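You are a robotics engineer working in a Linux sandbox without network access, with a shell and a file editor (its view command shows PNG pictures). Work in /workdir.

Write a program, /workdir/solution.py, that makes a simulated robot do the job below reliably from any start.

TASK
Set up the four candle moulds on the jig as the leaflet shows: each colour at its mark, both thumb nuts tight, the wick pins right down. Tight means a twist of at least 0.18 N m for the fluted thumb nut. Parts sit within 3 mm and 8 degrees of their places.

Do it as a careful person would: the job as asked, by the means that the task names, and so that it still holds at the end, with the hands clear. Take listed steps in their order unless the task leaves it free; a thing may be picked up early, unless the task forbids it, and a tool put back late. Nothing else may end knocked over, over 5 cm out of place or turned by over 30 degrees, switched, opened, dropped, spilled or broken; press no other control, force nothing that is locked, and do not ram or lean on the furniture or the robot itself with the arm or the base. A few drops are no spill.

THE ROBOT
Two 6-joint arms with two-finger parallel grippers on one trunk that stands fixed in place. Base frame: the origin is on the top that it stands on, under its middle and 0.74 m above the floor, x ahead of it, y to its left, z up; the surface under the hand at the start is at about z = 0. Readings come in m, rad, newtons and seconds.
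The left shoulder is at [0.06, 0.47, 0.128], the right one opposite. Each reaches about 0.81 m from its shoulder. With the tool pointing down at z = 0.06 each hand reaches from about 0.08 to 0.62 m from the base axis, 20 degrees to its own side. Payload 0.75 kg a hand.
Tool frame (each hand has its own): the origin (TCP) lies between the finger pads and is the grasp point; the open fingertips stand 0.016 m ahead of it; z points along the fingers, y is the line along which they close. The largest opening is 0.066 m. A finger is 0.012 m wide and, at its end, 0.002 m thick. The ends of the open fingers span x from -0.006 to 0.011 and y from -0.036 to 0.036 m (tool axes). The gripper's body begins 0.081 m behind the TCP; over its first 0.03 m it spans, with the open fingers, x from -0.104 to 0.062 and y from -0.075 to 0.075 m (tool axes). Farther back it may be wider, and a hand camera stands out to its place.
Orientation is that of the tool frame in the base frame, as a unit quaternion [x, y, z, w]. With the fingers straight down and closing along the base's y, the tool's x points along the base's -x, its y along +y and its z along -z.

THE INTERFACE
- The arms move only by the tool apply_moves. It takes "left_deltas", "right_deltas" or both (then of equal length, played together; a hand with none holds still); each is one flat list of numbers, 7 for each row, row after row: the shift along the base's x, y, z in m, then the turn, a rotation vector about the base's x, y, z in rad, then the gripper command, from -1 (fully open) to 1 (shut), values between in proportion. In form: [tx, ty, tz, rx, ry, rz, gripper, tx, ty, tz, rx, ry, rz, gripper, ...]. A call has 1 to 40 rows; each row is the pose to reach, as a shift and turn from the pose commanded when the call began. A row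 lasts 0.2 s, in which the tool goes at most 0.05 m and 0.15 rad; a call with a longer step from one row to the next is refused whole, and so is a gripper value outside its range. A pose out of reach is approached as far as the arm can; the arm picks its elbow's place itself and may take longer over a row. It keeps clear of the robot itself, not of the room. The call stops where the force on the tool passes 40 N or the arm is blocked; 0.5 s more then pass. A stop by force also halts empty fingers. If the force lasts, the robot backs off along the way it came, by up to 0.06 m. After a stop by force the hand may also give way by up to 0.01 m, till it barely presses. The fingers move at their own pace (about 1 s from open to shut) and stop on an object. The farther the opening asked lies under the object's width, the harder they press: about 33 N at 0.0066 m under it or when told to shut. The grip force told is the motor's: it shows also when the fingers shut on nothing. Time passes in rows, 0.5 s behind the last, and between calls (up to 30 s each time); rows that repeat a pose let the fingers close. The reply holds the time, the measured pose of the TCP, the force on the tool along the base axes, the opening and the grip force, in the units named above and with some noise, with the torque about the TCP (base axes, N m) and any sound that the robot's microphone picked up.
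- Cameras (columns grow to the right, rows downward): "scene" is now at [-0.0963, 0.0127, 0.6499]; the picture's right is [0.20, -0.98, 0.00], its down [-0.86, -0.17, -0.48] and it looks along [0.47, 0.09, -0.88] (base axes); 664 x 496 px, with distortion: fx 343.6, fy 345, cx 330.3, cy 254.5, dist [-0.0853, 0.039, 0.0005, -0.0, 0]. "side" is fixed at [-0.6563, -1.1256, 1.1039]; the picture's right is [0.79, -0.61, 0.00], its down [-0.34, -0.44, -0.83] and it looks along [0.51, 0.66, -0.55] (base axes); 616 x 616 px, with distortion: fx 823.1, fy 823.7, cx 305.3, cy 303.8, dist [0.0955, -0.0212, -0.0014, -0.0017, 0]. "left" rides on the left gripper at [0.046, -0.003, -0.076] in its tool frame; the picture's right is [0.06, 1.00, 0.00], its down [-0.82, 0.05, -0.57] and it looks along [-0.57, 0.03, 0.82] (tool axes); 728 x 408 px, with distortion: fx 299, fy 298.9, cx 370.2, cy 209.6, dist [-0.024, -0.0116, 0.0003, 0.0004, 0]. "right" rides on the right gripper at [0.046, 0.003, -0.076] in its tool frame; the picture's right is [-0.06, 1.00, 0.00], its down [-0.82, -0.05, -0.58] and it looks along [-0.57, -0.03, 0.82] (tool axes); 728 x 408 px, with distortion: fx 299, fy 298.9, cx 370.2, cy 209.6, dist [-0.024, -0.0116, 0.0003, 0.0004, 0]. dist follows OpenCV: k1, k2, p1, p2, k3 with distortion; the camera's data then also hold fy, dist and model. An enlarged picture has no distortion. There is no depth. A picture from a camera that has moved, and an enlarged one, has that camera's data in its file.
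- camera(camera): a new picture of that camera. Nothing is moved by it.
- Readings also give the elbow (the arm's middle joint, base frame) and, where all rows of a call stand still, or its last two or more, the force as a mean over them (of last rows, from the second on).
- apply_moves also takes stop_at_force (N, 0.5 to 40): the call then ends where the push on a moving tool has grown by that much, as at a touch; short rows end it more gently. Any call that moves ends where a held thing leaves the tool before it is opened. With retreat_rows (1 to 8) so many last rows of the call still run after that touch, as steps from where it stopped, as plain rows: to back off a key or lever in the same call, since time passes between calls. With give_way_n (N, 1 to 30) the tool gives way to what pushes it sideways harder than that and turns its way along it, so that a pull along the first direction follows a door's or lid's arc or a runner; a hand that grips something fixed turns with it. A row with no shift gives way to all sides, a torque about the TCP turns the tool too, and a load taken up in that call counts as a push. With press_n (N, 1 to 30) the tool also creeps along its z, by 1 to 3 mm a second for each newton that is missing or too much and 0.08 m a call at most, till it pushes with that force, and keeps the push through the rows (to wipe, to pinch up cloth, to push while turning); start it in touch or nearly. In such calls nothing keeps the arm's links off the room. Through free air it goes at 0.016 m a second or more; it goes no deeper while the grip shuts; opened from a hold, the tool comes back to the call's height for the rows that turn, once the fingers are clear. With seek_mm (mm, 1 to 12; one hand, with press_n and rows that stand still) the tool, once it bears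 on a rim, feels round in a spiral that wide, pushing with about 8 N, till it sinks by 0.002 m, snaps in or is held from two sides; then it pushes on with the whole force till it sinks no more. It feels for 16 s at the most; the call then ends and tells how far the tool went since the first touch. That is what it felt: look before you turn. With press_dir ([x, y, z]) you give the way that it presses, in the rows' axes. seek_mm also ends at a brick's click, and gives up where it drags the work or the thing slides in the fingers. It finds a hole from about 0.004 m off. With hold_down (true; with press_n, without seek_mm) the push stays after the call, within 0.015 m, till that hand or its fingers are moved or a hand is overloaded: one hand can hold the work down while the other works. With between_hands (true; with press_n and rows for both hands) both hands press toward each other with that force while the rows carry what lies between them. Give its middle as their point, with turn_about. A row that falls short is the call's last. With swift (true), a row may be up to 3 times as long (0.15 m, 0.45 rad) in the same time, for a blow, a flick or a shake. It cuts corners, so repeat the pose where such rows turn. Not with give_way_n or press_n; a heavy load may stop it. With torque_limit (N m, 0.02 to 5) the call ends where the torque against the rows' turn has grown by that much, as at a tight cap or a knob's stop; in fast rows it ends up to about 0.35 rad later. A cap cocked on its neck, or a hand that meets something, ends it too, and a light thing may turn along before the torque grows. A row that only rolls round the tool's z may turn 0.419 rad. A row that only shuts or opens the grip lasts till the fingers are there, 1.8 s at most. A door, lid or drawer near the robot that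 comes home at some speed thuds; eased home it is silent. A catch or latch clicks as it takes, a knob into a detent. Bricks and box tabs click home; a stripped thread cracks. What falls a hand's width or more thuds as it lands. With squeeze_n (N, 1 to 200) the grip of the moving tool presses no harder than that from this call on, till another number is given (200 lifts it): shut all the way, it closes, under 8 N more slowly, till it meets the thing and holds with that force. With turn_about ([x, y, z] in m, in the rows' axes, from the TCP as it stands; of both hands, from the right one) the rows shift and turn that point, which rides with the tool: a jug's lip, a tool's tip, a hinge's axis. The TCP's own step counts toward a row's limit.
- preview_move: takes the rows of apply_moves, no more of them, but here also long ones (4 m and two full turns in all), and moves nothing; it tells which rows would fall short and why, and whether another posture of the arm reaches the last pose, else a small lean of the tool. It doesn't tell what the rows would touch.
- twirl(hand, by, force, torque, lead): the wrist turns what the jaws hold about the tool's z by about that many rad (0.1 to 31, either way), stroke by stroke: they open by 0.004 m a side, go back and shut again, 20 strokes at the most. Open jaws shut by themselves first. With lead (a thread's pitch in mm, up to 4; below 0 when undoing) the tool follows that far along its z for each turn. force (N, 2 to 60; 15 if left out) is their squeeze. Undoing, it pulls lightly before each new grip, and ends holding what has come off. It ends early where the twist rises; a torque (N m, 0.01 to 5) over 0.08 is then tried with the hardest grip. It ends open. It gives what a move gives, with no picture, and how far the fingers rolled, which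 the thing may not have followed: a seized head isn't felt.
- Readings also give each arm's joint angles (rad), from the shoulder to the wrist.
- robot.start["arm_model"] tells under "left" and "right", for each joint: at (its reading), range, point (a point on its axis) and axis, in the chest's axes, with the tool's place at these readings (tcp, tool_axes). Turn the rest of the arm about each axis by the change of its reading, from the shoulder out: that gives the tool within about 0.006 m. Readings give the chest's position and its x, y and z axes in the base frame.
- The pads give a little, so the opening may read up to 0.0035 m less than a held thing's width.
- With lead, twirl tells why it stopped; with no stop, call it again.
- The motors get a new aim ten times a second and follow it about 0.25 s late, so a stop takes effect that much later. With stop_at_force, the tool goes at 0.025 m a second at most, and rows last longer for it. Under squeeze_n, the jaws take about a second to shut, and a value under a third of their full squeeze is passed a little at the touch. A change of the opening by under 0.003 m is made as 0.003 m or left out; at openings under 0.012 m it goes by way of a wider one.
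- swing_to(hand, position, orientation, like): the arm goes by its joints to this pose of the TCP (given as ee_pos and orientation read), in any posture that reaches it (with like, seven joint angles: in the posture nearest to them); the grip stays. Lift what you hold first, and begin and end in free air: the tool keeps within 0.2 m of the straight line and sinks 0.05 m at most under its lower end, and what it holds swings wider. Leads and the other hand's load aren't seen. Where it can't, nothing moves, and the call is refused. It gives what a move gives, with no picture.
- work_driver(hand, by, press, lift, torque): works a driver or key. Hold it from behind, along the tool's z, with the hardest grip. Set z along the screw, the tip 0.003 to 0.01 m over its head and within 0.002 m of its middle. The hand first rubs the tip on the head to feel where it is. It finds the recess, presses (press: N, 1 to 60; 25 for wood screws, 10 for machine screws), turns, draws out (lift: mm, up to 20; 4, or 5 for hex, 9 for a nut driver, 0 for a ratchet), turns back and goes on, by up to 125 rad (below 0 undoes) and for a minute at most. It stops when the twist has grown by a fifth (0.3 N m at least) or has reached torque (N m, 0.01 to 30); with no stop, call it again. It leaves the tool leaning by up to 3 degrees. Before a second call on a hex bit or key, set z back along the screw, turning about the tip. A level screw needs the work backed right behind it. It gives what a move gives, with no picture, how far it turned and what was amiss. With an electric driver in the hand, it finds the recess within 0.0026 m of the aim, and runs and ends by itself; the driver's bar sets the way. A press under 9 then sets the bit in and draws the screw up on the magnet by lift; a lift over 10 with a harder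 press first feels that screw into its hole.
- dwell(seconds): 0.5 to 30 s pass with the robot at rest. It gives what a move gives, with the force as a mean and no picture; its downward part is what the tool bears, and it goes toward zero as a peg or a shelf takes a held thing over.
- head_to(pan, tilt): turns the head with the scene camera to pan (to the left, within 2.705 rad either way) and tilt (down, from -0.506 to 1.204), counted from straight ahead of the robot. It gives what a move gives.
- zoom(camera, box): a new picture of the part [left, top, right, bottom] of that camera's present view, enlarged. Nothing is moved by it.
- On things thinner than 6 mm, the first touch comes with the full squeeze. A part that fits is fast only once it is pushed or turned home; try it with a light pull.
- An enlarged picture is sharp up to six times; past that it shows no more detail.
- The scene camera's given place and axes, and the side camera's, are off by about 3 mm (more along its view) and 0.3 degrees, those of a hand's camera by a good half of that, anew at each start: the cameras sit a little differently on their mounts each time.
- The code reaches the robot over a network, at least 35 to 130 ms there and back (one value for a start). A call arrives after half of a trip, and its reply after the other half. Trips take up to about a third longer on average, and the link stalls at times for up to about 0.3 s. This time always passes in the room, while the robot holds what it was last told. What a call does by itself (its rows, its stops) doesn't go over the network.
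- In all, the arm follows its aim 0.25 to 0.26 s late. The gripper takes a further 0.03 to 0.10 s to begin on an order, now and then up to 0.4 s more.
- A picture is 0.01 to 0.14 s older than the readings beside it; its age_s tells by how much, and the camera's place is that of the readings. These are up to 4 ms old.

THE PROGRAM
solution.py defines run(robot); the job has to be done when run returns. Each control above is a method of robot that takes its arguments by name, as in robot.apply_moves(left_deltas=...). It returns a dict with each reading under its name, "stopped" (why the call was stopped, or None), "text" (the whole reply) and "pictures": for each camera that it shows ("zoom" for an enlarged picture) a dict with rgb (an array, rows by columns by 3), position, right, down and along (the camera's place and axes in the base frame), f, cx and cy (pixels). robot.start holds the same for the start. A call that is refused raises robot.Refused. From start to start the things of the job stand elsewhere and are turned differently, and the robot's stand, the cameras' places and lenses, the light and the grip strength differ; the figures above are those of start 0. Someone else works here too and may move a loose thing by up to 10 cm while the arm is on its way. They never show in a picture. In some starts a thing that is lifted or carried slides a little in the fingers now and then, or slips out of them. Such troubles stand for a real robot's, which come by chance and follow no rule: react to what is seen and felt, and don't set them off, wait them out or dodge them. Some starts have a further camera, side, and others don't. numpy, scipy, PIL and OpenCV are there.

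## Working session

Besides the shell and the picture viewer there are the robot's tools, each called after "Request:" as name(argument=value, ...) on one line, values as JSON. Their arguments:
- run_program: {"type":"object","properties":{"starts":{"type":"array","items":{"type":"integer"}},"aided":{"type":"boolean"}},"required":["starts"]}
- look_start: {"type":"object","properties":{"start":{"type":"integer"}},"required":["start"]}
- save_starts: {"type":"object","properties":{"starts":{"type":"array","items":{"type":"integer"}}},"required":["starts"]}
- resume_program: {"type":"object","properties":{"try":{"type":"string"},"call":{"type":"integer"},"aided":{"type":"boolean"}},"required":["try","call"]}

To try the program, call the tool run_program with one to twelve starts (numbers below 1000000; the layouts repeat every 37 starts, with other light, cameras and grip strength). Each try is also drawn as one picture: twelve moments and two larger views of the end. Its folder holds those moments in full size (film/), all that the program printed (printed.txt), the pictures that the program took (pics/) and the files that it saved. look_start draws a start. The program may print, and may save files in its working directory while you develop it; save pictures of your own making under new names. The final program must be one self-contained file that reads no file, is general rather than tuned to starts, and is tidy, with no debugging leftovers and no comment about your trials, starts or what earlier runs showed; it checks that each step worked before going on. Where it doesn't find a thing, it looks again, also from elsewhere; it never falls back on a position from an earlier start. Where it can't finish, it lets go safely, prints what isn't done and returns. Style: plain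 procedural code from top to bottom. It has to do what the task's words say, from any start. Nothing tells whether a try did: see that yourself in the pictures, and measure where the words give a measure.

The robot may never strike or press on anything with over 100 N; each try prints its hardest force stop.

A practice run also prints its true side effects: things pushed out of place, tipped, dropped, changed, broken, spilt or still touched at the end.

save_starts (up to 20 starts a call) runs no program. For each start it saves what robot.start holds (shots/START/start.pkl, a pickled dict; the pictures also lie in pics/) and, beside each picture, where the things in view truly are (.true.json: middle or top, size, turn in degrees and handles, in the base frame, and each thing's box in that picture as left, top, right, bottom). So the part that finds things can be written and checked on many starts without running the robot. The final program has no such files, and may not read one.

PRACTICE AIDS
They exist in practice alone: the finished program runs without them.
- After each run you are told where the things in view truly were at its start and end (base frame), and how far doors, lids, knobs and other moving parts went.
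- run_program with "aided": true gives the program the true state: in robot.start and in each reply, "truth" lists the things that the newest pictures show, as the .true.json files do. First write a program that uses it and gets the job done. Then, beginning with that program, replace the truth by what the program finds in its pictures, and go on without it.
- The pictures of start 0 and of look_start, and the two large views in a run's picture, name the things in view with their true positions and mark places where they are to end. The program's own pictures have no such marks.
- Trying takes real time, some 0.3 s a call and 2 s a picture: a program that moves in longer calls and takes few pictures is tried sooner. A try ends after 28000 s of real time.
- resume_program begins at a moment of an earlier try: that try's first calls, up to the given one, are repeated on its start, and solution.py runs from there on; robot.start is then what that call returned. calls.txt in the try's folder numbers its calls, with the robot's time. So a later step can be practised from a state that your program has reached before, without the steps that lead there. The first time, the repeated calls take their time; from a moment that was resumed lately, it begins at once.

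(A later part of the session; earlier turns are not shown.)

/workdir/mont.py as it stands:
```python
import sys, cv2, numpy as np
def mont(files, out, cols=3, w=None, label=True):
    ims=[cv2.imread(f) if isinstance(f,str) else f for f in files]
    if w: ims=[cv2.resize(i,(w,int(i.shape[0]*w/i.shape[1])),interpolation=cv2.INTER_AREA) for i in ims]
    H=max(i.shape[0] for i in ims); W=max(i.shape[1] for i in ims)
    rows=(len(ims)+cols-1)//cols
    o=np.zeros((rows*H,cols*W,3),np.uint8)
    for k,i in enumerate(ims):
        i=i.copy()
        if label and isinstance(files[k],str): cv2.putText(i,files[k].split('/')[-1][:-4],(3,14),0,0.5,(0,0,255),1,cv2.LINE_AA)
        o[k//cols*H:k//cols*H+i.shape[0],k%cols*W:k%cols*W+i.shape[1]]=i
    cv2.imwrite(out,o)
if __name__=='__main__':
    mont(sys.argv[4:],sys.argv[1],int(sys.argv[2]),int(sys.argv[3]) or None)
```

```bash
cd /workdir; cat src/j_steps* src/k_hunt* src/l_main*
```

```text
# ---------------------------------------------------------------- taking a part

SQUEEZE = {"seal": 25, "tube": 20, "cap": 20, "bar": 30, "nut": 20, "pin": 20}
HELD_DOUBT = np.r_[2.5 * MM, 0.8 * MM, 2.5 * MM, 2.5 * DEG, 4 * DEG, 2.5 * DEG]
SLIDES = [(0, 0, 0), (0, 4, 0), (0, -4, 0), (0, 0, 8), (0, 0, -8), (4, 0, 0), (-4, 0, 0), (0, 8, 0), (0, 13, 0), (8, 0, 0), (-8, 0, 0)]
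SLIDES += [(0, z, sign * pitch) for pitch in (16, 26, 36, 48, 60) for sign in (1, -1) for z in (0, 6)]


def learn_arm(hand):
    """Shows the jig to the hand's camera from several sides, to learn how far the arm's readings are off."""
    side, views, fingers, fits = 1 if hand == "left" else -1, [], False, 0
    x, y = cell["jig"][:2, 3]
    arms[hand]["opening"] = FULL_OPEN
    for heading, out in ((-90, 0.1), (-20, 0.1), (-180, 0.13), (-135, 0.06), (-60, 0.16), (90, 0.0)):
        if fits < 3:
            travel(hand, make_pose([x, side * np.clip(side * y + out, 0.03, 0.4), 0.19], attitude(side * heading * DEG)), 0.19)
            views.append(snap(hand))
            fingers = fingers or find_fingers(hand, views)
            fits += take_bearings(hand, views[-1], fixed_bodies(), loose_bodies()) > 0.55
    arms[hand]["knows jig"] = fits > 1
    if fits < 2:
        raise Trouble(f"the {hand} hand's camera does not find the jig")


def take_turn(hand):
    """Gets the other hand out of the way and this one ready."""
    park(HANDS[hand == "left"])
    if not arms[hand]["knows jig"]:
        learn_arm(hand)


def measure(hand, view, part, guess, doubt, least):
    """Fits a part in the hand camera's picture, beginning from a guess; tells whether the least share of its edges fitted.

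    What the part's doubt cannot account for is taken as the arm's error.
    """
    tool, middle = tool_pose(hand), middle_of(*body_of(part))
    M = about(tool[:3, 3] - middle)
    prior = arm_doubt(hand) + M @ np.diag(np.square(doubt)) @ M.T
    view["pose"] = tool @ arms[hand]["eye"]
    others, guess = near(all_bodies(part), middle, 0.1) + [hand_body(hand)], like(part, guess, part["pose"])
    motion, share, cov = fit_edges([view], [(part["model"], guess)], prior, others, tool[:3, 3], (8, 6, 4, 3, 2, 2),
                                   part["pose"] @ inverse(guess))
    if share > least:
        learn_pose(hand, motion @ guess @ inverse(part["pose"]), prior, cov)
        view["pose"] = tool_pose(hand) @ arms[hand]["eye"]
        part["pose"] = tool_pose(hand) @ inverse(tool) @ motion @ guess
    return share > least


def look_at(hand, part, radius):
    """Measures anew a part that is about to be taken; it may have moved by up to the radius."""
    view, middle, pose = snap(hand), middle_of(*body_of(part)), part["pose"]
    plain = lean_of(pose) < 1.5 * DEG and (pose[2, 3] < 1.5 * MM or part["kind"] == "pin")
    rise, lean = (0.3 * MM, 0.2 * DEG) if plain else (2 * MM, 4 * DEG)
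    doubt, guesses = [3 * MM, 3 * MM, rise, lean, lean, 4 * DEG], [pose]
    if radius:
        stances = [make_pose([0, 0, 0], rot_z(yaw)) @ pose for yaw in np.array([0, 9, -9] if period_of(part) or not plain else [0]) * DEG]
        found = spot_part(view, part, stances, middle, radius, near(all_bodies(part), middle, 0.1) + [hand_body(hand)],
                          loose=(4 * MM, 1.5 * DEG + lean), count=4)
        guesses = [fit for score, fit in found if score > 0.2 and length(middle_of(part["model"], fit) - middle) < radius][:2] + guesses
    if not any(measure(hand, view, part, guess, doubt, 0.6 if radius else 0.5) for guess in guesses):
        raise Trouble(f"the {part['name']} is not where it was")


def come_down(hand, goal, side, height, hop=10 * MM):
    """Glides down to a pose, and again from a little above until the tool is near enough sideways and in height."""
    for attempt in range(4):
        if attempt:
            glide(hand, shifted(goal, -hop * goal[:3, 2]))
        glide(hand, goal, 6 * MM)
        off = gap(goal, tool_pose(hand))
        if length(off[:2]) < side and abs(off[2]) < height:
            break


def backed(tool, distance):
    return shifted(tool, -distance * tool[:3, 2])


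def take(hand, part, grip):
    """Looks at a part from above and from close by, closes the fingers on it, and lifts it clear."""
    arm, points = arms[hand], obstacles(but=part)
    part["pose"], hold = grip["pose"], inverse(grip["pose"]) @ grip["tool"]
    local = carry(inverse(hold), part["model"]["points"])
    depth = np.clip(TIP - local[np.abs(local[:, 0]) < 32 * MM, 2].min(), 5 * MM, 45 * MM)
    for back in np.arange(0.04, 0.15, 0.02) + depth:
        hover = backed(grip["tool"], back)
        if clearance(hover, grip["opening"], points) > 15 * MM or margin_of(joints_for(hand, hover)) < 0.05:
            break
    arm["opening"] = grip["opening"]
    travel(hand, hover, OVER_ALL + TIP)
    look_at(hand, part, 25 * MM)
    glide(hand, backed(part["pose"] @ hold, depth + 6 * MM), 0.012)
    look_at(hand, part, 0)
    come_down(hand, off_the_floor(part["pose"] @ hold, grip["width"]), 1.8 * MM, 1.2 * MM)
    set_fingers(hand, 0, squeeze_n=SQUEEZE[part["kind"]])
    if not width_of(part) - 5 * MM < arm["width"] < grip["width"] + 2.5 * MM:
        raise Trouble(f"the fingers have not closed on the {part['name']}")
    tool, stood = tool_pose(hand), part["pose"]
    arm["holds"], arm["grip"] = part, centred(part, inverse(tool) @ stood)
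    unseat(part)
    part["mishaps"] += 1
    drive(hand, along_line(hand, tool, shifted(tool, [0, 0, rise_at(part, stood)]), arm["q"][5])[1:], free=False)
    check_held(hand, snap(hand))


def centred(part, grip):
    """A part's pose in the tool frame once the pads have pushed it into their middle and laid themselves on it."""
    up, across = grip[:3, 2] * [1, 0, 1] / length(grip[[0, 2], 2]), np.array([0, 1.0, 0])
    square = make_pose([0, 0, 0], np.c_[across, np.cross(up, across), up])
    spin = yaw_of(inverse(square) @ grip)
    square, pinch = spun(square, spin - wrap(spin, 15 * DEG)), [0, 0, PINCH_Z[part["kind"]] * MM]
    x, y, z = carry(grip, pinch)
    return shifted(square, [x, np.sign(y) * offset_of(part), z] - carry(square, pinch))


def check_held(hand, view):
    """Measures how the part sits in the fingers."""
    arm, part = arms[hand], arms[hand]["holds"]
    if arm["width"] < max(width_of(part) - 6 * MM, 3.5 * MM):
        arm["holds"] = None
        raise Trouble(f"the {part['name']} has slipped out of the fingers")
    view, fingers = dict(view, pose=arm["eye"]), [hand_body(hand, np.eye(4))]
    pinch, best = carry(arm["grip"], [0, 0, PINCH_Z[part["kind"]] * MM]) * [1, 0, 1], (0, None)
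    for x, z, pitch in SLIDES:
        guess = nudged(arm["grip"], np.array([x * MM, 0, z * MM, 0, pitch * DEG, 0]), pinch)
        motion, share, _ = fit_edges([view], [(part["model"], guess)], HELD_DOUBT, fingers, pinch, (12, 8, 6, 4, 3, 2, 2))
        best = max(best, (share - abs(pitch) / 1000, motion @ guess), key=lambda fit: fit[0])
        if best[0] > 0.7:
            break
    if best[0] > 0.5:
        arm["grip"] = best[1]
    return best[0] > 0.5


def held_pose(hand):
    return tool_pose(hand) @ arms[hand]["grip"]


# ---------------------------------------------------------------- putting a part down

DODGES = np.array([(0, 0), (0, 0), (1, 0), (-1, 0), (0, 1), (0, -1), (0.8, 0.8), (-0.8, -0.8), (0.8, -0.8), (-0.8, 0.8)]) * 0.8 * MM


def look_ahead(hand):
    """One picture for both the held part and the jig; tells whether the part could be made out."""
    view = snap(hand)
    seen = check_held(hand, view)
    held = arms[hand]["holds"]["model"], held_pose(hand)
    take_bearings(hand, view, fixed_bodies(), near(loose_bodies(), held[1][:3, 3], 0.15) + [held])
    return seen


def plan_put(hand, pose, points, bound=HOPELESS):
    """The best way to bring the held part to a pose, as it sits in the fingers now."""
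    arm = arms[hand]
    return dict(best_grip(hand, arm["holds"], pose, inverse(arm["grip"]), arm["width"] + 1 * MM, points, bound), grip=arm["grip"])


def tool_for(hand, plan, offset):
    """The tool pose that has the held part at an offset from where the plan puts it."""
    grip = arms[hand]["grip"]
    return shifted(like(arms[hand]["holds"], plan["pose"], plan["tool"] @ grip), offset) @ inverse(grip)


def has_turned(hand, plan):
    """Whether the held part has turned in the fingers since a plan was made."""
    return arms[hand]["grip"][:3, 2] @ plan["grip"][:3, 2] < np.cos(8 * DEG)


def bring_over(hand, pose, height):
    """Carries the held part over everything to a height above a pose, and returns the plan for going on down."""
    part = arms[hand]["holds"]
    for _ in range(4):
        plan = plan_put(hand, pose, obstacles())
        if "tool" not in plan:
            break
        goal, local = tool_for(hand, plan, [0, 0, height]), carry(arms[hand]["grip"], part["model"]["points"])
        level = OVER_ALL + 5 * MM + max(TIP, *(-(local @ tool[2, :3]).min() for tool in (tool_pose(hand), goal)))
        travel(hand, raised(goal, level), level)
        look_ahead(hand)
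        if not has_turned(hand, plan):
            goal = tool_for(hand, plan, [0, 0, height])
            drive(hand, along_line(hand, raised(goal, tool_pose(hand)[2, 3] - 0.01), goal, arms[hand]["q"][5]))
            return plan
    raise Trouble(f"the {part['name']} cannot be put down as it sits in the fingers")


def let_go(hand, opening):
    """Takes the push off, opens the fingers and lifts them clear of the part."""
    arm, part = arms[hand], arms[hand]["holds"]
    part["pose"], arm["holds"] = held_pose(hand), None
    set_fingers(hand, opening)
    tool = tool_pose(hand)
    rise = carry(part["pose"], part["model"]["points"])[:, 2].max() - carry(tool, [0, 0, TIP])[2] + 12 * MM
    drive(hand, along_line(hand, tool, shifted(tool, [0, 0, max(rise, 12 * MM)]), arm["q"][5])[1:], free=False)


def put_on_table(hand, stopover):
    """Lowers the held part onto a bare place of the table and lets it go."""
    part = arms[hand]["holds"]
    plan = bring_over(hand, stopover["pose"], 0.02)
    check_held(hand, snap(hand))
    glide(hand, tool_for(hand, plan, [0, 0, -3 * MM]), 4 * MM, free=False)
    let_go(hand, plan["opening"])
    stood = stands(part["pose"]) and part["pose"][2, 3] < 4 * MM
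    part["pose"] = make_pose(part["pose"][:3, 3] * [1, 1, 0], rot_z(yaw_of(part["pose"]))) if stood else None
    part["stopovers"], part["mishaps"] = part["stopovers"] + 1, 0 if stood else 2


def set_aside(hand):
    """Puts what the hand holds on the table, as upright as it can."""
    part, points, best = arms[hand]["holds"], obstacles(), (HOPELESS, None)
    check_held(hand, snap(hand))
    for middle in (None, tool_pose(hand)[:3, 3]):
        for stopover in standing_stopovers(part, points, middle) + leaning_stopovers(part, points, middle):
            price = stopover["price"] + 4 * (middle is not None)
            best = min(best, (price + plan_put(hand, stopover["pose"], points, best[0] - price)["cost"], stopover), key=lambda way: way[0])
    if best[1] is None:
        raise Trouble(f"there is no place to put the {part['name']} down")
    put_on_table(hand, best[1])


def enter(hand, kind, plan, mouth):
    """Aims from close above, and brings the held part down into the mouth of its place; tells whether it went in."""
    glide(hand, tool_for(hand, plan, mouth + [0, 0, 9 * MM]), 6 * MM)
    if not look_ahead(hand):
        raise Trouble(f"the {kind} cannot be made out in the fingers")
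    glide(hand, tool_for(hand, plan, mouth - [0, 0, MM * (3 if kind == "seal" else 9)]), 3 * MM, free=False)
    sunk = MOUTH_Z[kind] * MM - held_pose(hand)[2, 3]
    if kind == "seal":
        return sunk > 0.8 * MM and length((held_pose(hand) - plan["pose"])[:2, 3]) < 1.8 * MM
    return sunk > 3.5 * MM


def push_home(hand, kind, plan):
    """Pushes the held part down to its seat, or a nut to the start of its thread; tells whether it has got there."""
    short = NUT_START if kind == "nut" else 0.0
    glide(hand, tool_for(hand, plan, [0, 0, short - MM * (3 if kind == "nut" else 6)]), 5 * MM, free=False)
    look_ahead(hand)
    return held_pose(hand)[2, 3] - plan["pose"][2, 3] < short + 2.5 * MM


def put_on_jig(hand, place):
    """Brings the held part over its place and down into it; where it lands on the rim, it is lifted and aimed again."""
    kind, plan = place["kind"], None
    rise = (MOUTH_Z[kind] - SEAT_Z[kind]) * MM
    for dodge in DODGES:
        if plan is None or has_turned(hand, plan):
            plan = bring_over(hand, place["pose"], rise + 18 * MM)
            look_ahead(hand)
        if enter(hand, kind, plan, np.r_[dodge, rise]) and (kind == "seal" or push_home(hand, kind, plan)):
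            let_go(hand, 14 * MM if kind == "seal" else plan["opening"])
            return
        glide(hand, tool_for(hand, plan, [0, 0, rise + 18 * MM]), 6 * MM, free=False)
    raise Trouble(f"the {place['name']} does not go in")


# ---------------------------------------------------------------- pressing seals, tightening nuts

PITCH, NUT_START = 1.25 * MM, 7.7 * MM
NUT_OPENING = 41 * MM
WOUND_BACK, WOUND_ON = -2.6, 2.8
TIGHT, TIGHT_ENOUGH = 0.30, 0.26


def press_seal(hand, part, place):
    """A seal may stick askew on its spigot: the fingertips, astride the spigot, push it down. Returns the hand that did."""
    opening, top = 2 * (BORE[part["colour"]] + 2.2) * MM, HEIGHT["seal"] * MM
    part["pose"], plans = like(part, place["pose"], part["pose"]), []
    points, now = obstacles(but=part), tool_pose(hand)
    for other in HANDS:
        for tilt in np.array(TILTS) * DEG:
            R = attitude(90 * DEG, tilt)
            hold = make_pose([0, 0, top + 6.5 * MM * abs(np.sin(tilt))] - R @ [2 * MM, 0, TIP], R)
            plan = best_grip(other, part, part["pose"], hold, opening - 10 * MM, points, min([HOPELESS] + [cost for cost, *_ in plans]))
            if "tool" in plan:
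                plans.append((plan["cost"] + 5 * (other != hand) + 0.5 * length(gap(plan["tool"], now)[3:]), other, plan["tool"]))
    if not plans:
        raise Trouble(f"no hand reaches the {part['name']}")
    _, other, low = min(plans, key=lambda plan: plan[0])
    take_turn(other)
    arms[other]["opening"], over = opening, shifted(low, [0, 0, 28 * MM])
    if other == hand and length(gap(over, now)[3:]) < 12 * DEG and length(gap(over, now)[:2]) < 0.035:
        glide(other, over)
    else:
        travel(other, over, OVER_ALL + TIP)
    for overshoot in (5, 8, 12, 12):
        take_bearings(other, snap(other), fixed_bodies(), [body_of(part)])
        glide(other, shifted(low, [0, 0, 16 * MM]), 6 * MM)
        glide(other, shifted(low, [0, 0, -overshoot * MM]), 3 * MM, free=False)
        down = tool_pose(other)[2, 3] - low[2, 3] < 1.5 * MM
        glide(other, over, 8 * MM, free=False)
        if down:
            break
    return other


def on_stud(place, z, heading):
    """The upright tool pose for a nut that has its foot at the height z."""
    return make_pose([*place["pose"][:2, 3], z + 4 * MM + TIP], attitude(heading))


def heading_of(tool):
    return np.arctan2(-tool[1, 0], -tool[0, 0])


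def roll_to(hand, angle, step, **options):
    """Turns the wrist's last joint alone, by about step a row."""
    arm = arms[hand]
    while abs(angle - arm["command"][5]) > 1e-6:
        turn = np.clip(angle - arm["command"][5], -2.75, 2.75)
        send(hand, [arm["command"] + np.eye(6)[5] * turn], step, **options)


def find_nut(hand, part, place):
    """Measures how high a nut is on its stud, and how it is turned."""
    view, best = snap(hand), (0.5, None)
    take_bearings(hand, view, fixed_bodies(), [body_of(part)])
    for rise in (0, -2 * MM, 2 * MM, -4 * MM, 5 * MM):
        for yaw in (0, 10 * DEG, 20 * DEG) if best[0] < 0.75 else ():
            guess = make_pose([*place["pose"][:2, 3], part["pose"][2, 3] + rise], rot_z(yaw))
            motion, share, _ = fit_edges([view], [(part["model"], guess)], [0.5 * MM, 0.5 * MM, 3 * MM, DEG, DEG, 8 * DEG],
                                         [hand_body(hand)], middle_of(part["model"], guess), (4, 3, 2, 2))
            best = max(best, (share, motion @ guess), key=lambda fit: fit[0])
    if best[1] is None:
        raise Trouble(f"the {place['name']} is not on its stud")
    part["pose"] = best[1]
    return best[1][2, 3] - place["pose"][2, 3]


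def spin_nut(hand, step):
    """One stroke with a light grip; tells whether the nut resisted."""
    set_fingers(hand, 0, squeeze_n=15)
    drive(hand, [joints_for(hand, shifted(tool_pose(hand), [0, 0, -1.2 * MM]), arms[hand]["q"][5])], free=False)
    try:
        roll_to(hand, WOUND_ON, step, torque_limit=0.1)
    except Trouble:
        return True
    return False


def tighten_nut(hand):
    """Turns on in small steps with the hardest grip, until the nut is tight or the fingers slip.

    Tells the greatest twist, as the mean of three steps, that the nut has borne.
    """
    arm, twists, borne = arms[hand], [0.0, 0.0], 0.0
    set_fingers(hand, 0, squeeze_n=200)
    width = arm["width"]
    while len(twists) < 28 and borne < TIGHT and arm["width"] > width - 1.2 * MM:
        send(hand, [arm["command"] + np.eye(6)[5] * (0.025 if twists[-1] < 0.18 else 0.014)] * 3)
        twists.append(arm["twist"])
        borne = max(borne, np.mean(twists[-3:]))
    return borne


def screw_down(part, place):
    """Runs a nut down its stud stroke by stroke, and tightens it. Returns the hand that did."""
    z = max(part["pose"][2, 3], place["pose"][2, 3])
    hand = min(HANDS, key=lambda hand: length((place["pose"][:3, 3] - SHOULDER[hand])[:2]))
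    arm, tries, lows, resisted = arms[hand], 0, 0, False
    take_turn(hand)
    outward = np.arctan2(*(place["pose"][:3, 3] - SHOULDER[hand])[1::-1])
    arm["opening"], over = NUT_OPENING, on_stud(place, z + 25 * MM, outward - WOUND_BACK)
    travel(hand, over, OVER_ALL + TIP)
    for _ in range(24):
        height = find_nut(hand, part, place)
        heading = heading_of(tool_pose(hand)) + arm["q"][5] - WOUND_BACK
        heading += wrap(yaw_of(part["pose"]) - heading, 30 * DEG)
        come_down(hand, on_stud(place, part["pose"][2, 3], heading), 1.5 * MM, 1.5 * MM, 5 * MM)
        lows = lows + 1 if height < 1 * MM else 0
        if (resisted and height < 1.5 * MM) or lows > 2:
            twist, lows = tighten_nut(hand), 0
            resisted, done = twist > 0.15, twist >= (TIGHT if tries < 2 else TIGHT_ENOUGH)
            tries += resisted
        else:
            resisted, done = spin_nut(hand, 0.13 if height < 2.2 * MM else 0.4), False
        set_fingers(hand, NUT_OPENING)
        if done or not arm["in step"]:
            glide(hand, on_stud(place, part["pose"][2, 3] + 25 * MM, heading_of(tool_pose(hand))), 8 * MM, free=False)
        if done:
            return hand
        if not arm["in step"]:
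            regain_command(hand)
        roll_to(hand, WOUND_BACK, 0.4)
    raise Trouble(f"the {place['name']} does not get tight")


def sits(hand, part, place):
    """Looks whether a part that was let go sits in its place."""
    view, part["pose"] = snap(hand), like(part, place["pose"], part["pose"])
    seat = part["pose"]
    take_bearings(hand, view, fixed_bodies(), near(loose_bodies(), seat[:3, 3], 0.15))
    fits = measure(hand, view, part, seat, [1 * MM, 1 * MM, 2 * MM, 2 * DEG, 2 * DEG, 2 * DEG], 0.62)
    off, part["pose"] = gap(part["pose"], seat), seat
    return fits and length(off[:2]) < 2.5 * MM and abs(off[2]) < 2.6 * MM and length(off[3:]) < 6 * DEG


def settle(hand, part, place):
    """Does what is left for a part that is on its place, and checks that it sits there."""
    if part["kind"] == "seal":
        hand = press_seal(hand, part, place)
    if part["kind"] == "nut":
        hand = screw_down(part, place)
    if not sits(hand, part, place):
        raise Trouble(f"the {place['name']} does not sit in its place")
    part["seat"], place["part"], part["mishaps"] = place, part, 0


def carry_out(move):
    """Makes a move. Its mishaps count against the part until it has been put down well."""
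    hand, part, target = move["hand"], move["part"], move["to"]
    take_turn(hand)
    part["mishaps"] += 1
    take(hand, part, move["take"])
    if "kind" in target:
        put_on_jig(hand, target)
        settle(hand, part, target)
    else:
        put_on_table(hand, target)


def hunt(part):
    raise Trouble(f"the {part['name']} is not to be found")


# ---------------------------------------------------------------- the job

MOST_TROUBLES, MOST_STEPS = 16, 110


def free_hands():
    """After trouble: sets aside what a hand still holds, and opens fingers that are shut on anything else."""
    for hand, arm in arms.items():
        for _ in range(3):
            try:
                if arm["holds"]:
                    set_aside(hand)
            except (Trouble, cell["robot"].Refused) as trouble:
                print(f"Trouble: {trouble}.")
        try:
            if arm["holds"]:
                let_go(hand, arm["width"] + 12 * MM)
            elif arm["opening"] == 0:
                set_fingers(hand, arm["width"] + 12 * MM)
        except (Trouble, cell["robot"].Refused) as trouble:
            print(f"Trouble: {trouble}.")


def kind_due():
    """The kind of part that the leaflet wants next, if any."""
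    return next((place["kind"] for place in places if place["part"] is None), None)


def next_step():
    """Does what is due: a survey at each step of the leaflet, the search for a part that is missing, or a move."""
    kind = kind_due()
    lost = [part for part in loose_parts() if part["kind"] == kind and part["pose"] is None]
    if not places or cell.get("surveyed") != (kind, len(lost)):
        survey()
        cell["surveyed"] = kind_due(), sum(part["kind"] == kind_due() and part["pose"] is None for part in loose_parts())
    elif lost:
        hunt(lost[0])
        cell["surveyed"] = kind, len(lost) - 1
    else:
        move = next_move(kind)
        if move["cost"] > 4 * TOO_COSTLY:
            raise Trouble(f"no hand gets at a {kind}")
        carry_out(move)


def run(robot):
    cell["robot"], troubles = robot, 0
    set_up_arms(robot.start)
    for _ in range(MOST_STEPS):
        if troubles == MOST_TROUBLES or cell.get("surveyed") == (None, 0):
            break
        try:
            next_step()
        except (Trouble, robot.Refused) as trouble:
            print(f"Trouble: {trouble}.")
            cell["surveyed"], troubles = None, troubles + 1
            free_hands()
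    for hand in HANDS:
        try:
            park(hand)
        except (Trouble, robot.Refused) as trouble:
            print(f"Trouble: {trouble}.")
    undone = [place["name"] for place in places if place["part"] is None] if places else ["everything: the jig was not found"]
    print("Not done: " + ", ".join(undone) + "." if undone else "All four moulds are set up.")
```

```bash
cd /workdir/dev; cat build.py sub.py rec.py dbg.py off.py q9.py; cat lg.sh; cat e9.py mkstate.py
```

```text
import sys
from ld import src
open('/workdir/solution.py','w').write((src(*sys.argv[1]) if sys.argv[1]!='all' else src())+''.join('\n'+open('/workdir/dev/'+f).read() for f in sys.argv[2:]))
import py_compile; py_compile.compile('/workdir/solution.py',cfile='/tmp/x.pyc',doraise=True)
def sub(f,a,b,n=1):
    s=open('/workdir/src/'+f).read(); assert s.count(a)>=1,(f,a); open('/workdir/src/'+f,'w').write(s.replace(a,b) if n==0 else s.replace(a,b,n))
def cut(f,start,end,new):
    s=open('/workdir/src/'+f).read(); i=s.index(start); j=s.index(end,i+1) if end else len(s); open('/workdir/src/'+f,'w').write(s[:i]+new+s[j:])
import pickle, time, traceback
np.set_printoptions(precision=2, suppress=True, linewidth=200)
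LOG=[]; U=np.r_[[1000]*3,[57.3]*3]
class Rec:
    def __init__(s,r): s.r=r; s.start=r.start; s.Refused=r.Refused; s.n=0; s.t=0
    def __getattr__(s,name):
        def f(**k):
            s.n+=1; r=getattr(s.r,name)(**k); s.t=r.get('t',s.t)
            d={a:b for a,b in r.items() if a!='pictures'}; d.update(call=name,args=k,n=s.n); LOG.append(d); s.last=r
            return r
        return f
def finish(): pickle.dump(LOG,open('log.pkl','wb'))
import base64, zlib
OUT=open('out.txt','w')
def say(*a):
    OUT.write('%3d %5.0f '%(cell['robot'].n,cell['robot'].t)+' '.join(str(x).replace('\n','') if not isinstance(x,float) else '%.2f'%x for x in a)+'\n'); OUT.flush()
FITS=[]; SH=[]
_fit_edges=fit_edges
def fit_edges(*a,**k):
    r=_fit_edges(*a,**k); SH.append(float(r[1])); return r
def watch(name,show):
    fn=globals()[name]
    def g(*a,**k):
        ctx={h:(tool_pose(h),arms[h].get('grip')) for h in HANDS}; ctx['i']=len(SH)
        try: r=fn(*a,**k)
        except Exception as e:
            say(name,'raised',repr(e)[:200]); raise
        try: say(name,*show(r,ctx,*a,**k))
        except Exception as e: say(name,'show failed',repr(e))
        return r
    globals()[name]=g
def shares(ctx): return '%.2f/%d'%(max(SH[ctx['i']:]+[0]),len(SH)-ctx['i'])
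def keep(tag,hand,view,bodies,others):
    FITS.append(dict(tag=tag,n=cell['robot'].n,hand=hand,pose=view['pose'].copy(),bodies=[(name_of(m),p) for m,p in bodies],others=[(name_of(m),p) for m,p in others],width=arms[hand]['width']))
def name_of(m):
    if m is JIG: return ('jig',None)
    if m is RACK: return ('rack',None)
    for p in parts:
        if p['model'] is m: return (p['kind'],p['colour'])
    return ('hand',None)
def s_glide(r,ctx,hand,goal,*a,**k):
    L=cell['robot'].last
    return hand,'moved',gap(tool_pose(hand),ctx[hand][0])[:3]*1000,'off',gap(tool_pose(hand),goal)*U,'F',L[hand+'_contact_force'],'w',arms[hand]['width']*1000
def s_bear(r,ctx,hand,view,bodies,others):
    keep('bear',hand,view,bodies,others+[hand_body(hand)]); return hand,float(r),gap(tool_pose(hand),ctx[hand][0])*U
def s_meas(r,ctx,hand,view,part,guess,doubt,least):
    keep('meas',hand,view,[body_of(part)],[hand_body(hand)]); return hand,part['name'],shares(ctx),'arm',gap(tool_pose(hand),ctx[hand][0])*U,'part',part['pose'][:3,3]*1000,float(yaw_of(part['pose'])/DEG),float(lean_of(part['pose'])/DEG)
def s_held(r,ctx,hand,view):
    a=arms[hand]; keep('held',hand,dict(view,pose=a['eye']),[(a['holds']['model'],a['grip'])],[hand_body(hand,np.eye(4))])
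    return hand,shares(ctx),'change',gap(a['grip'],ctx[hand][1])*U,'foot',a['grip'][:3,3]*1000,'axis',a['grip'][:3,2]*57.3
def s_ahead(r,ctx,hand):
    T=held_pose(hand); P=min(places,key=lambda p:length(p['pose'][:2,3]-T[:2,3])+(p['kind']!=arms[hand]['holds']['kind']))
    return P['name'],'held off',gap(T,like(arms[hand]['holds'],P['pose'],T))*U
def s_nut(r,ctx,hand,part,place):
    return shares(ctx),(part['pose'][:3,3]-place['pose'][:3,3])*1000,'yaw',float(wrap(yaw_of(part['pose']),30*DEG)/DEG),'lean',float(lean_of(part['pose'])/DEG)
def s_send(hand):
    a=arms[hand]; L=cell['robot'].last
    return hand,'q5',float(a['q'][5]),'lag',float((a['command'][5]-a['q'][5])*100),'twist',float(a['twist']),'F',L[hand+'_contact_force'],'w',a['width']*1000,'N',a['squeeze'],L.get('heard') or ''
watch('glide',s_glide); watch('take_bearings',s_bear); watch('measure',s_meas); watch('check_held',s_held); watch('look_ahead',s_ahead); watch('find_nut',s_nut)
watch('travel',lambda r,ctx,hand,goal,h:(hand,goal[:3,3]*1000,'off',gap(tool_pose(hand),goal)*U,'q',arms[hand]['q']))
watch('set_fingers',lambda r,ctx,hand,o,**k:(hand,float(o*1000),'w',arms[hand]['width']*1000,'N',arms[hand]['squeeze'],'moved',gap(tool_pose(hand),ctx[hand][0])*U))
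watch('find_fingers',lambda r,ctx,hand,v:(hand,r)); watch('regain_command',lambda r,ctx,hand:(hand,arms[hand]['in step'],gap(tool_pose(hand),ctx[hand][0])*U))
watch('spin_nut',lambda r,ctx,hand,step:(r,step,*s_send(hand),'moved',gap(tool_pose(hand),ctx[hand][0])[:3]*1000))
watch('tighten_nut',lambda r,ctx,hand:(float(r),'moved',gap(tool_pose(hand),ctx[hand][0])*U))
watch('bring_over',lambda r,ctx,hand,pose,h:(float(r['cost']),'tool',r['tool'][:3,3]*1000,'tilt',float(-np.arcsin(r['tool'][2,0])/DEG),'head',float(heading_of(r['tool'])/DEG),'q',arms[hand]['q']))
watch('sits',lambda r,ctx,*a:(r,)); watch('press_seal',lambda r,ctx,*a:(r,)); watch('enter',lambda r,ctx,*a:(r,)); watch('push_home',lambda r,ctx,*a:(r,))
watch('survey',lambda r,ctx:('missing',[p['name'] for p in loose_parts() if p['pose'] is None],'head',gap(cell['overview']['pose'],cell['overview']['read'])*U))
_send=send
def send(hand,commands,*a,**k):
    try: _send(hand,commands,*a,**k)
    finally:
        L=cell['robot'].last
        if L.get('heard'): say('HEARD',L['heard'])
        if cell['robot'].t>LIMIT[0]: LIMIT[0]+=1e9; raise TimeoutError('dev limit')
    if len(commands)==3 and commands[0] is commands[1]: say('  step',*s_send(hand))
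LIMIT=[2100]
def save_state():
    c={k:v for k,v in cell.items() if k not in('robot','plain','overview')}
    c['plain']=dict(cell['plain'],rgb=np.zeros((cell['plain']['rgb'].shape),np.uint8),cache={})
    open('state_%d.bin'%cell['robot'].n,'wb').write(zlib.compress(pickle.dumps((c,arms,parts,places)),6))
def load_state(b):
    c,a,p,q=pickle.loads(zlib.decompress(base64.b64decode(b))); cell.update(c); arms.update(a); parts[:]=p; places[:]=q
    for x in parts: x['model']=part_model(x['kind'],x['colour']); x.setdefault('mishaps',0)
_carry_out=carry_out
def carry_out(move):
    save_state(); T=move['take']['tool']
    say('=====',move['part']['name'],'->',move['to'].get('name','table'),move['hand'],float(move['cost']),'tilt',float(-np.arcsin(T[2,0])/DEG),'cant',float(np.arcsin(T[2,1])/DEG),'head',float(heading_of(T)/DEG),move['take']['opening']*1000,'at',move['part']['pose'][:3,3]*1000,'to',move['to']['pose'][:3,3]*1000)
    _carry_out(move)
_free_hands=free_hands
def free_hands():
    say('TROUBLE',repr(sys.exc_info()[1])[:200]); save_state(); _free_hands()
_check_seats=check_seats
def check_seats(view):
    save_state(); v=view; cv2.imwrite('pano_%d.jpg'%cell['robot'].n,np.clip(v['rgb'][:,:,::-1],0,255).astype(np.uint8),[cv2.IMWRITE_JPEG_QUALITY,95])
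    pickle.dump({k:x for k,x in v.items() if k not in('rgb','cache')},open('pano_%d.pkl'%cell['robot'].n,'wb'))
    _check_seats(view)
import sys, builtins
def print(*a):
    say('PRINT',*a); builtins.print(cell['robot'].n,*[str(x)[:110] for x in a])
def finish():
    pickle.dump(LOG,open('log.pkl','wb')); pickle.dump(FITS,open('fits.pkl','wb'))
    if 'plain' in cell: save_state()
_run=run
def run(robot):
    robot=cell['robot']=Rec(robot)
    try: body(robot)
    except Exception as e: OUT.write(traceback.format_exc()); OUT.flush(); print(repr(e)[:150])
    builtins.print('t',round(robot.t)); finish()
def body(robot): _run(robot)
# offline helpers: load a saved state of a run and its pictures
from ld import *
exec(src())
import zlib
np.set_printoptions(precision=2, suppress=True, linewidth=200)
U=np.r_[[1000]*3,[57.3]*3]
@functools.cache
def log(run): return {d['n']:d for d in pickle.load(open(f'../runs/{run}/log.pkl','rb'))}
@functools.cache
def files(run):
    N=[n for n,d in log(run).items() if d['call'] in('camera','zoom')]
    F=sorted(glob.glob(f'../runs/{run}/pics/*.png'),key=lambda f:int(os.path.basename(f).split('_')[0]))[-len(N):]
    return dict(zip(N,F))
def state(run,n):
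    c,a,p,q=pickle.loads(zlib.decompress(open(f'../runs/{run}/state_{n}.bin','rb').read())); cell.update(c); arms.update(a); parts[:]=p; places[:]=q
    for x in parts: x['model']=part_model(x['kind'],x['colour']); x.update({k:v for k,v in new_part(x['kind'],x['colour']).items() if k not in x or k=='hue'})
def at(run,n):
    L=log(run); k=max(k for k in L if k<=n and 'left_ee_pos' in L[k]); take_readings(L[k])
def view_at(run,n,hand):
    at(run,n); v=make_view(load(files(run)[n])); v['pose']=tool_pose(hand)@arms[hand]['eye']; return v
def pano(run,n):
    v=pickle.load(open(f'../runs/{run}/pano_{n}.pkl','rb')); v['rgb']=cv2.imread(f'../runs/{run}/pano_{n}.jpg')[:,:,::-1].astype(np.float32); v['cache']={}; return v
def numbers(run,pre): return sorted(int(f.split('_')[-1].split('.')[0]) for f in glob.glob(f'../runs/{run}/{pre}_*') if not f.endswith('.pkl'))
# scores of is_there on all saved panoramas: seated parts, loose parts, pins in the rack
from off import *
import collections,time
R=collections.defaultdict(list); _f=fit_edges; _c=colour_match; last={}
def fit_edges(*a,**k): r=_f(*a,**k); last['s']=r[1]; last['m']=r[0]; return r
def colour_match(*a): last['c']=_c(*a); return last['c']
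for run in sorted(os.path.basename(r) for r in glob.glob('../runs/016_*')):
    N=numbers(run,'pano'); seen=set(); rack=None
    for n in N:
        cell.clear(); state(run,n); key=sum(p['part'] is not None for p in places)
        if key in seen: continue
        seen.add(key); v=pano(run,n); cell.pop('rack',None)
        for p in loose_parts():
            if p['kind'] in('pin','bar'): p['pose']=None
        t=time.time(); find_rack(v); out=[]
        if 'rack' in cell:
            pin=new_part('pin')
            for T in pins_in(cell['rack']):
                r=is_there(v,pin,T,2.5*MM,.25); out.append('%.2f/%.2f%s'%(last['s'],last['c'],'' if r else '!'))
            print(run[4:],n,key,(cell['rack'][:2,3]-cell['jig'][:2,3])*1000,'%.1f'%(wrap(yaw_of(cell['rack']),np.pi)/DEG),*out) if key in(0,12) or key>15 or '!' in ''.join(out) else 0
        else: print(run,n,'NO RACK')
        filled=[p for p in places if p['part']]
        for i,pl in enumerate(filled):
            if not any(abs(o['y']-pl['y'])<50 for o in filled[i+1:]):
                r=is_there(v,pl['part'],pl['part']['pose'],1.2*MM,.2); R['seated '+pl['kind']].append((-1 if r is None else last['s']*max(last['c'],0)**.5,r,run[9:],n,pl['name']))
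        for p in loose_parts():
            if p['pose'] is not None:
                r=is_there(v,p,p['pose'],2.5*MM,.3); R['loose '+p['kind']].append((-1 if r is None else last['s']*max(last['c'],0)**.5,r,run[9:],n,p['name']))
for k,x in R.items():
    s=np.array([a[0] for a in x]); print(k,len(s),'hidden',(s<0).sum(),np.percentile(s[s>=0],[0,5,25,50]),[('%.2f'%a[0],*a[2:]) for a in x if a[1] is False])
#!/bin/bash
# lg.sh run from to [width]
grep -v -e relax -e ' travel ' -e PRINT /workdir/runs/$1/out.txt | sed 's/  */ /g; s/ left / L /; s/ right / R /; s/\[ /[/g; s/take_bearings/bear/; s/check_held/held/; s/set_fingers/fing/' | awk -v a=$2 -v b=$3 '$1>=a && $1<=b' | sed -E 's/(-?[0-9]+\.[0-9])[0-9]/\1/g2' | cut -c1-${4:-150}
_roll_to=roll_to
def roll_to(hand,angle,step,**k):
    try: _roll_to(hand,angle,step,**k)
    except cell['robot'].Refused as e: say('REFUSED',str(e)[:300]); _roll_to(hand,angle,0.13,**k)
    say('  rolled',*s_send(hand))
def body(robot):
    robot.n=N0; load_state(STATE); robot.last=robot.start
    for pl in places:
        if pl['kind']=='pin': pl['pose'][2,3]=0.022
    place=[p for p in places if p['name']=='left nut'][0]; part=arms['left']['holds']
    plan=dict(pose=place['pose'],tool=tool_pose('left'))
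    push_home('left','nut',plan); let_go('left',0.041); settle('left',part,place)
import sys,base64
run,n=sys.argv[1],int(sys.argv[2])
open('/workdir/dev/st.py','w').write('N0=%d\nSTATE=%r\n'%(n,base64.b64encode(open(f'/workdir/runs/{run}/state_{n}.bin','rb').read()).decode()))
```

```bash
cd /workdir/dev; cat fake.py q8.py v1.py q6.py; ls ../runs | tail -30; ls ../runs/016* | head -40
```

```text
# dry run of solution.py with a kinematic robot and blind stubs, to catch slips of the pen
import sys,os,numpy as np
from ld import src
os.makedirs('/tmp/dry',exist_ok=True); os.chdir('/tmp/dry')
exec(src()+open('/workdir/dev/rec.py').read()+open('/workdir/dev/dbg.py').read())
S=int(sys.argv[1]); LIMIT[0]=1e9
class Fake:
    class Refused(Exception): pass
    start=pickle.load(open(f'/workdir/shots/{S}/start.pkl','rb'))
    def __init__(s): s.cmd={}; s.t=0; s.w={h:0.066 for h in HANDS}; s.q={}; s.rolled=0
    def reply(s,stopped=None,tz=0):
        r={'t':s.t,'stopped':stopped,'text':''}
        for h in HANDS:
            q=s.q.get(h,arms[h]['q']); T=forward(h,q)[0]
            r.update({h+'_joint angles':np.insert(q*SIGNS[h],2,0).tolist(),h+'_ee_pos':T[:3,3].tolist(),h+'_orientation':Rotation.from_matrix(T[:3,:3]).as_quat().tolist(),h+'_width':s.w[h],h+'_grip_force':0.,h+'_contact_force':[0,0,0],h+'_torque':[0,0,tz]})
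        return r
    def apply_moves(s,left_deltas=None,right_deltas=None,**k):
        h='left' if left_deltas else 'right'; rows=np.array(left_deltas or right_deltas).reshape(-1,7); assert len(rows)<=40
        st=np.diff(np.vstack([np.zeros(6),rows[:,:6]]),axis=0); assert length(st[:,:3]).max()<0.05
        R=[np.eye(3)]+[rot_of(r[3:6]) for r in rows]; assert max(length(vec_of(a@b.T)) for a,b in zip(R,R[1:]))<(0.419 if length(st[:,:3]).max()<1e-6 else 0.15)
        s.t+=0.2*len(rows)+.5; s.q[h]=WANT.pop(h,s.q.get(h,arms[h]['q'])); s.w[h]=max((1-rows[-1,6])*0.033,HOLD[0] if rows[-1,6]>0.99 else 0)
        if 'torque_limit' in k:
            s.rolled+=1
            if s.rolled%9==0: return s.reply('torque',0.2)
        return s.reply(None,0.5 if s.rolled%9==0 else 0)
    def swing_to(s,**k): return s.reply()
    def head_to(s,**k): return s.reply()
    def dwell(s,**k): return s.reply()
WANT={}; HOLD=[0.0286]
_drive=drive
def drive(hand,path,*a,**k): WANT[hand]=path[-1]; return _drive(hand,path,*a,**k)
_roll=roll_to
def roll_to(hand,angle,*a,**k): WANT[hand]=np.r_[arms[hand]['q'][:5],angle]; _roll(hand,angle,*a,**k)
_take=take
def take(hand,part,grip): HOLD[0]=grip['width']; return _take(hand,part,grip)
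def survey():
    for h in HANDS: park(h)
    if not places:
        c,P,Q=pickle.load(open(f'/tmp/sv{S}.pkl','rb')); cell.update(c); cell['plain']={'rgb':np.zeros(1)}; parts[:]=P; places[:]=Q
        for p in parts:
            p['stopovers']=p['mishaps']=0
            if p['kind']=='pin': p['pose']=make_pose([*p['pose'][:2,3],0.0045])
        for pl in places:
            if pl['kind']=='pin': pl['pose'][2,3]=0.022
def find_nut(hand,part,place): part['pose']=place['pose'].copy(); return 0.0012
snap=lambda h:None; look_at=lambda *a,**k:None; check_held=lambda *a,**k:.9; take_bearings=lambda *a,**k:.9; sits=lambda *a,**k:True; panorama=lambda:None; find_fingers=lambda *a:True
fit_edges=lambda *a,**k:(np.eye(4),.9,np.eye(6)*1e-6)
run(Fake()); OUT.close(); os.system('tail -n 5 out.txt | cut -c1-200')
from off import *
M=part_model('pin')
for run,ns in (('016_start2',(921,924,927,929,931)),('016_start3',(1001,1004,1006,1008)),('016_start16',(763,767,771))):
    F={f['n']:f for f in pickle.load(open(f'../runs/{run}/fits.pkl','rb')) if f['tag']=='held'}
    g0=F[ns[0]]['bodies'][0][1]
    for n in ns:
        f=F[n]; v=make_view(load(files(run)[n]),f['pose']); O=[(hand_model(round(f['width']*1000)),np.eye(4))]
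        pinch=carry(g0,[0,0,.1]); row=[]
        for p in (-24,-12,-8,-6,-4,-2,0,2,4,6,8,12):
            g=nudged(g0,np.array([0,0,0,0,p*DEG,0]),pinch)
            m,sh,_=fit_edges([v],[(M,g)],np.r_[1.5*MM,.5*MM,1.5*MM,1*DEG,1*DEG,1*DEG],O,pinch,(4,3,2,2))
            row.append('%.1f:%d/%.2f'%(gap(m@g,g0)[4]/DEG,evidence(v,(M,m@g),O),sh))
        print(n,' '.join(row))
from ld import *
exec(src('a','b','c','d','e','f','g','h','i'))
import re
def model_of(n,w):
    return JIG if n[0]=='jig' else RACK if n[0]=='rack' else hand_model(round(w*1000)) if n[0]=='hand' else part_model(*n)
@functools.cache
def files(run):
    N=[d['n'] for d in pickle.load(open(f'../runs/{run}/log.pkl','rb')) if d['call'] in('camera','zoom')]
    F=sorted(glob.glob(f'../runs/{run}/pics/*.png'),key=lambda f:int(os.path.basename(f).split('_')[0]))[-len(N):]
    return dict(zip(N,F))
def file_of(run,n): return files(run)[n]
def pic(run,n,box=None,s=1,tags=None):
    F=[f for f in pickle.load(open(f'../runs/{run}/fits.pkl','rb')) if f['n']==n and (not tags or f['tag'] in tags)]
    p=load(file_of(run,n)); img=None
    for f in F:
        v=make_view(p,f['pose']); B=[(model_of(m,f['width']),T) for m,T in f['bodies']]; O=[(model_of(m,f['width']),T) for m,T in f['others']]
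        img=draw(v,B,O,s,{'bear':(0,0,255),'held':(0,255,0),'meas':(255,0,0)}[f['tag']],img)
    if img is None: img=cv2.resize(p['rgb'][:,:,::-1],None,fx=s,fy=s,interpolation=cv2.INTER_CUBIC)
    if box: img=img[int(box[1]*s):int(box[3]*s),int(box[0]*s):int(box[2]*s)].copy()
    cv2.putText(img,f'{run[4:]} {n}',(3,14),0,0.5,(0,0,255),1,cv2.LINE_AA); return img
if __name__=='__main__':
    ims=[]; run=None; full=os.environ.get('FULL')
    for a in sys.argv[1:]:
        if '_' in a: run=a
        else: ims.append(pic(run,int(a),None if full else (180,0,560,280),1 if full else 1.25))
    mont(ims,'../pics/a.png',2 if full else 3)
from off import *
ims=[]
for a in sys.argv[1:]:
    run,n=a.split(':'); n=int(n); state(run,n); v=pano(run,max(k for k in numbers(run,'pano') if k<=n))
    ims.append(draw(v,loose_bodies())[250:1400])
mont(ims,'../pics/a.png',1,1500)
008_start1
008_start7
009_start1
009_start10
009_start3
010_start1
011_start1
011_start10
011_start3
012_start1
012_start10
012_start3
013_start1
013_start10
013_start2
013_start3
014_start10
015_start10
016_start0
016_start10
016_start11
016_start12
016_start13
016_start14
016_start16
016_start18
016_start2
016_start3
016_start4
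016_start6
../runs/016_start0:
calls.txt
film
film.png
fits.pkl
log.pkl
out.txt
pano_112.jpg
pano_112.pkl
pano_141.jpg
pano_141.pkl
pano_152.jpg
pano_152.pkl
pano_163.jpg
pano_163.pkl
pano_174.jpg
pano_174.pkl
pano_18.jpg
pano_18.pkl
pano_185.jpg
pano_185.pkl
pano_196.jpg
pano_196.pkl
pano_207.jpg
pano_207.pkl
pano_218.jpg
pano_218.pkl
pano_229.jpg
pano_229.pkl
pano_240.jpg
pano_240.pkl
pano_251.jpg
pano_251.pkl
pano_262.jpg
pano_262.pkl
pano_273.jpg
pano_273.pkl
pano_284.jpg
pano_284.pkl
pics
```

View /workdir/runs/016_start13/pano_18.jpg

```text
The path /workdir/runs/016_start13/pano_18.jpg does not exist. Please provide a valid path.
```

```bash
cd /workdir/dev; cat ld.py; for r in ../runs/016_*; do echo $r $(ls $r/pano_*.jpg | wc -l) $(grep -c ===== $r/out.txt); grep TROUBLE $r/out.txt | cut -c1-120 | head -5; done
```

```text
import sys, json, glob, pickle, os
def src(*names):
    return ''.join(open(f).read() for f in sorted(glob.glob('/workdir/src/*.py')) if not names or os.path.basename(f)[0] in names)
def load(f):
    import cv2
    f=f[:-4] if f.endswith('.png') else f
    p=json.load(open(f+'.json')); p['rgb']=cv2.imread(f+'.png')[:,:,::-1].copy(); return p
def draw(view,bodies,others=(),s=1,col=(0,0,255),img=None):
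    import cv2, numpy as np, __main__ as M
    if img is None: img=cv2.resize(np.clip(view['rgb'],0,255).astype(np.uint8)[:,:,::-1],None,fx=s,fy=s,interpolation=cv2.INTER_CUBIC)
    _,px,_=M.edges_in_view(view,bodies,others)
    for u,v in px: cv2.circle(img,(int(((u+.5)*s-.5)*16),int(((v+.5)*s-.5)*16)),12,col,-1,cv2.LINE_AA,4)
    return img
sys.path.insert(0,'/workdir')
from mont import mont
../runs/016_start0 16 4
100   178 TROUBLE Trouble('the purple seal is not where it was')
126   214 TROUBLE Trouble('the fingers have not closed on the purple seal')
141   222 TROUBLE Trouble('the purple seal is not to be found')
152   231 TROUBLE Trouble('the purple seal is not to be found')
163   242 TROUBLE Trouble('the purple seal is not to be found')
../runs/016_start10 19 15
141   210 TROUBLE Trouble('the teal seal is not where it was')
435   552 TROUBLE Trouble('no hand gets at a bar')
447   560 TROUBLE Trouble('no hand gets at a bar')
458   569 TROUBLE Trouble('no hand gets at a bar')
469   577 TROUBLE Trouble('no hand gets at a bar')
../runs/016_start11 21 19
780  1039 TROUBLE Trouble('the pin is not to be found')
791  1043 TROUBLE Trouble('the pin is not to be found')
802  1048 TROUBLE Trouble('the pin is not to be found')
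813  1052 TROUBLE Trouble('the pin is not to be found')
824  1056 TROUBLE Trouble('the pin is not to be found')
../runs/016_start12 17 11
143   218 TROUBLE Trouble('the pink seal is not where it was')
306   424 TROUBLE Trouble('the left arm was stopped: stopped in row 5 (left hand): the held thing left the tool; the com
324   436 TROUBLE Trouble('the purple tube is not to be found')
335   446 TROUBLE Trouble('the purple tube is not to be found')
346   456 TROUBLE Trouble('the purple tube is not to be found')
../runs/016_start13 16 1
 35    56 TROUBLE Trouble('the left arm was stopped: stopped in row 15 (left hand): the held thing left the tool; the co
 53    66 TROUBLE Trouble('the teal seal is not to be found')
 64    76 TROUBLE Trouble('the teal seal is not to be found')
 75    86 TROUBLE Trouble('the teal seal is not to be found')
 86    96 TROUBLE Trouble('the teal seal is not to be found')
../runs/016_start14 20 18
296   402 TROUBLE Trouble('the purple tube is not where it was')
812   976 TROUBLE Trouble('the right nut does not get tight')
826   991 TROUBLE Trouble('the nut is not to be found')
837   995 TROUBLE Trouble('the nut is not to be found')
848  1000 TROUBLE Trouble('the nut is not to be found')
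../runs/016_start16 21 18
778  1068 TROUBLE Trouble('the yellow pin does not sit in its place')
792  1078 TROUBLE Trouble('the pin is not to be found')
803  1082 TROUBLE Trouble('the pin is not to be found')
814  1086 TROUBLE Trouble('the pin is not to be found')
825  1090 TROUBLE Trouble('the pin is not to be found')
../runs/016_start18 19 17
444   624 TROUBLE Trouble('the bar is not where it was')
460   646 TROUBLE Trouble('the bar is not where it was')
473   655 TROUBLE Trouble('the bar is not to be found')
484   659 TROUBLE Trouble('the bar is not to be found')
495   662 TROUBLE Trouble('the bar is not to be found')
../runs/016_start2 21 22
 81   120 TROUBLE Trouble('the purple seal is not where it was')
845  1070 TROUBLE Trouble('the pin is not to be found')
856  1075 TROUBLE Trouble('the pin is not to be found')
867  1080 TROUBLE Trouble('the pin is not to be found')
878  1084 TROUBLE Trouble('the pin is not to be found')
../runs/016_start3 21 21
628   840 TROUBLE Trouble('the right arm was stopped: stopped in row 4 (right hand): the force on the tool passed its li
923  1167 TROUBLE Trouble('the pin is not to be found')
934  1172 TROUBLE Trouble('the pin is not to be found')
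945  1176 TROUBLE Trouble('the pin is not to be found')
956  1180 TROUBLE Trouble('the pin is not to be found')
../runs/016_start4 16 1
 66   101 TROUBLE Trouble('the teal seal does not sit in its place')
 80   111 TROUBLE Trouble('the teal seal is not to be found')
 91   121 TROUBLE Trouble('the teal seal is not to be found')
102   130 TROUBLE Trouble('the teal seal is not to be found')
113   139 TROUBLE Trouble('the teal seal is not to be found')
../runs/016_start6 19 14
419   554 TROUBLE Trouble('no hand gets at a bar')
431   562 TROUBLE Trouble('no hand gets at a bar')
442   568 TROUBLE Trouble('no hand gets at a bar')
453   574 TROUBLE Trouble('no hand gets at a bar')
464   580 TROUBLE Trouble('no hand gets at a bar')
```

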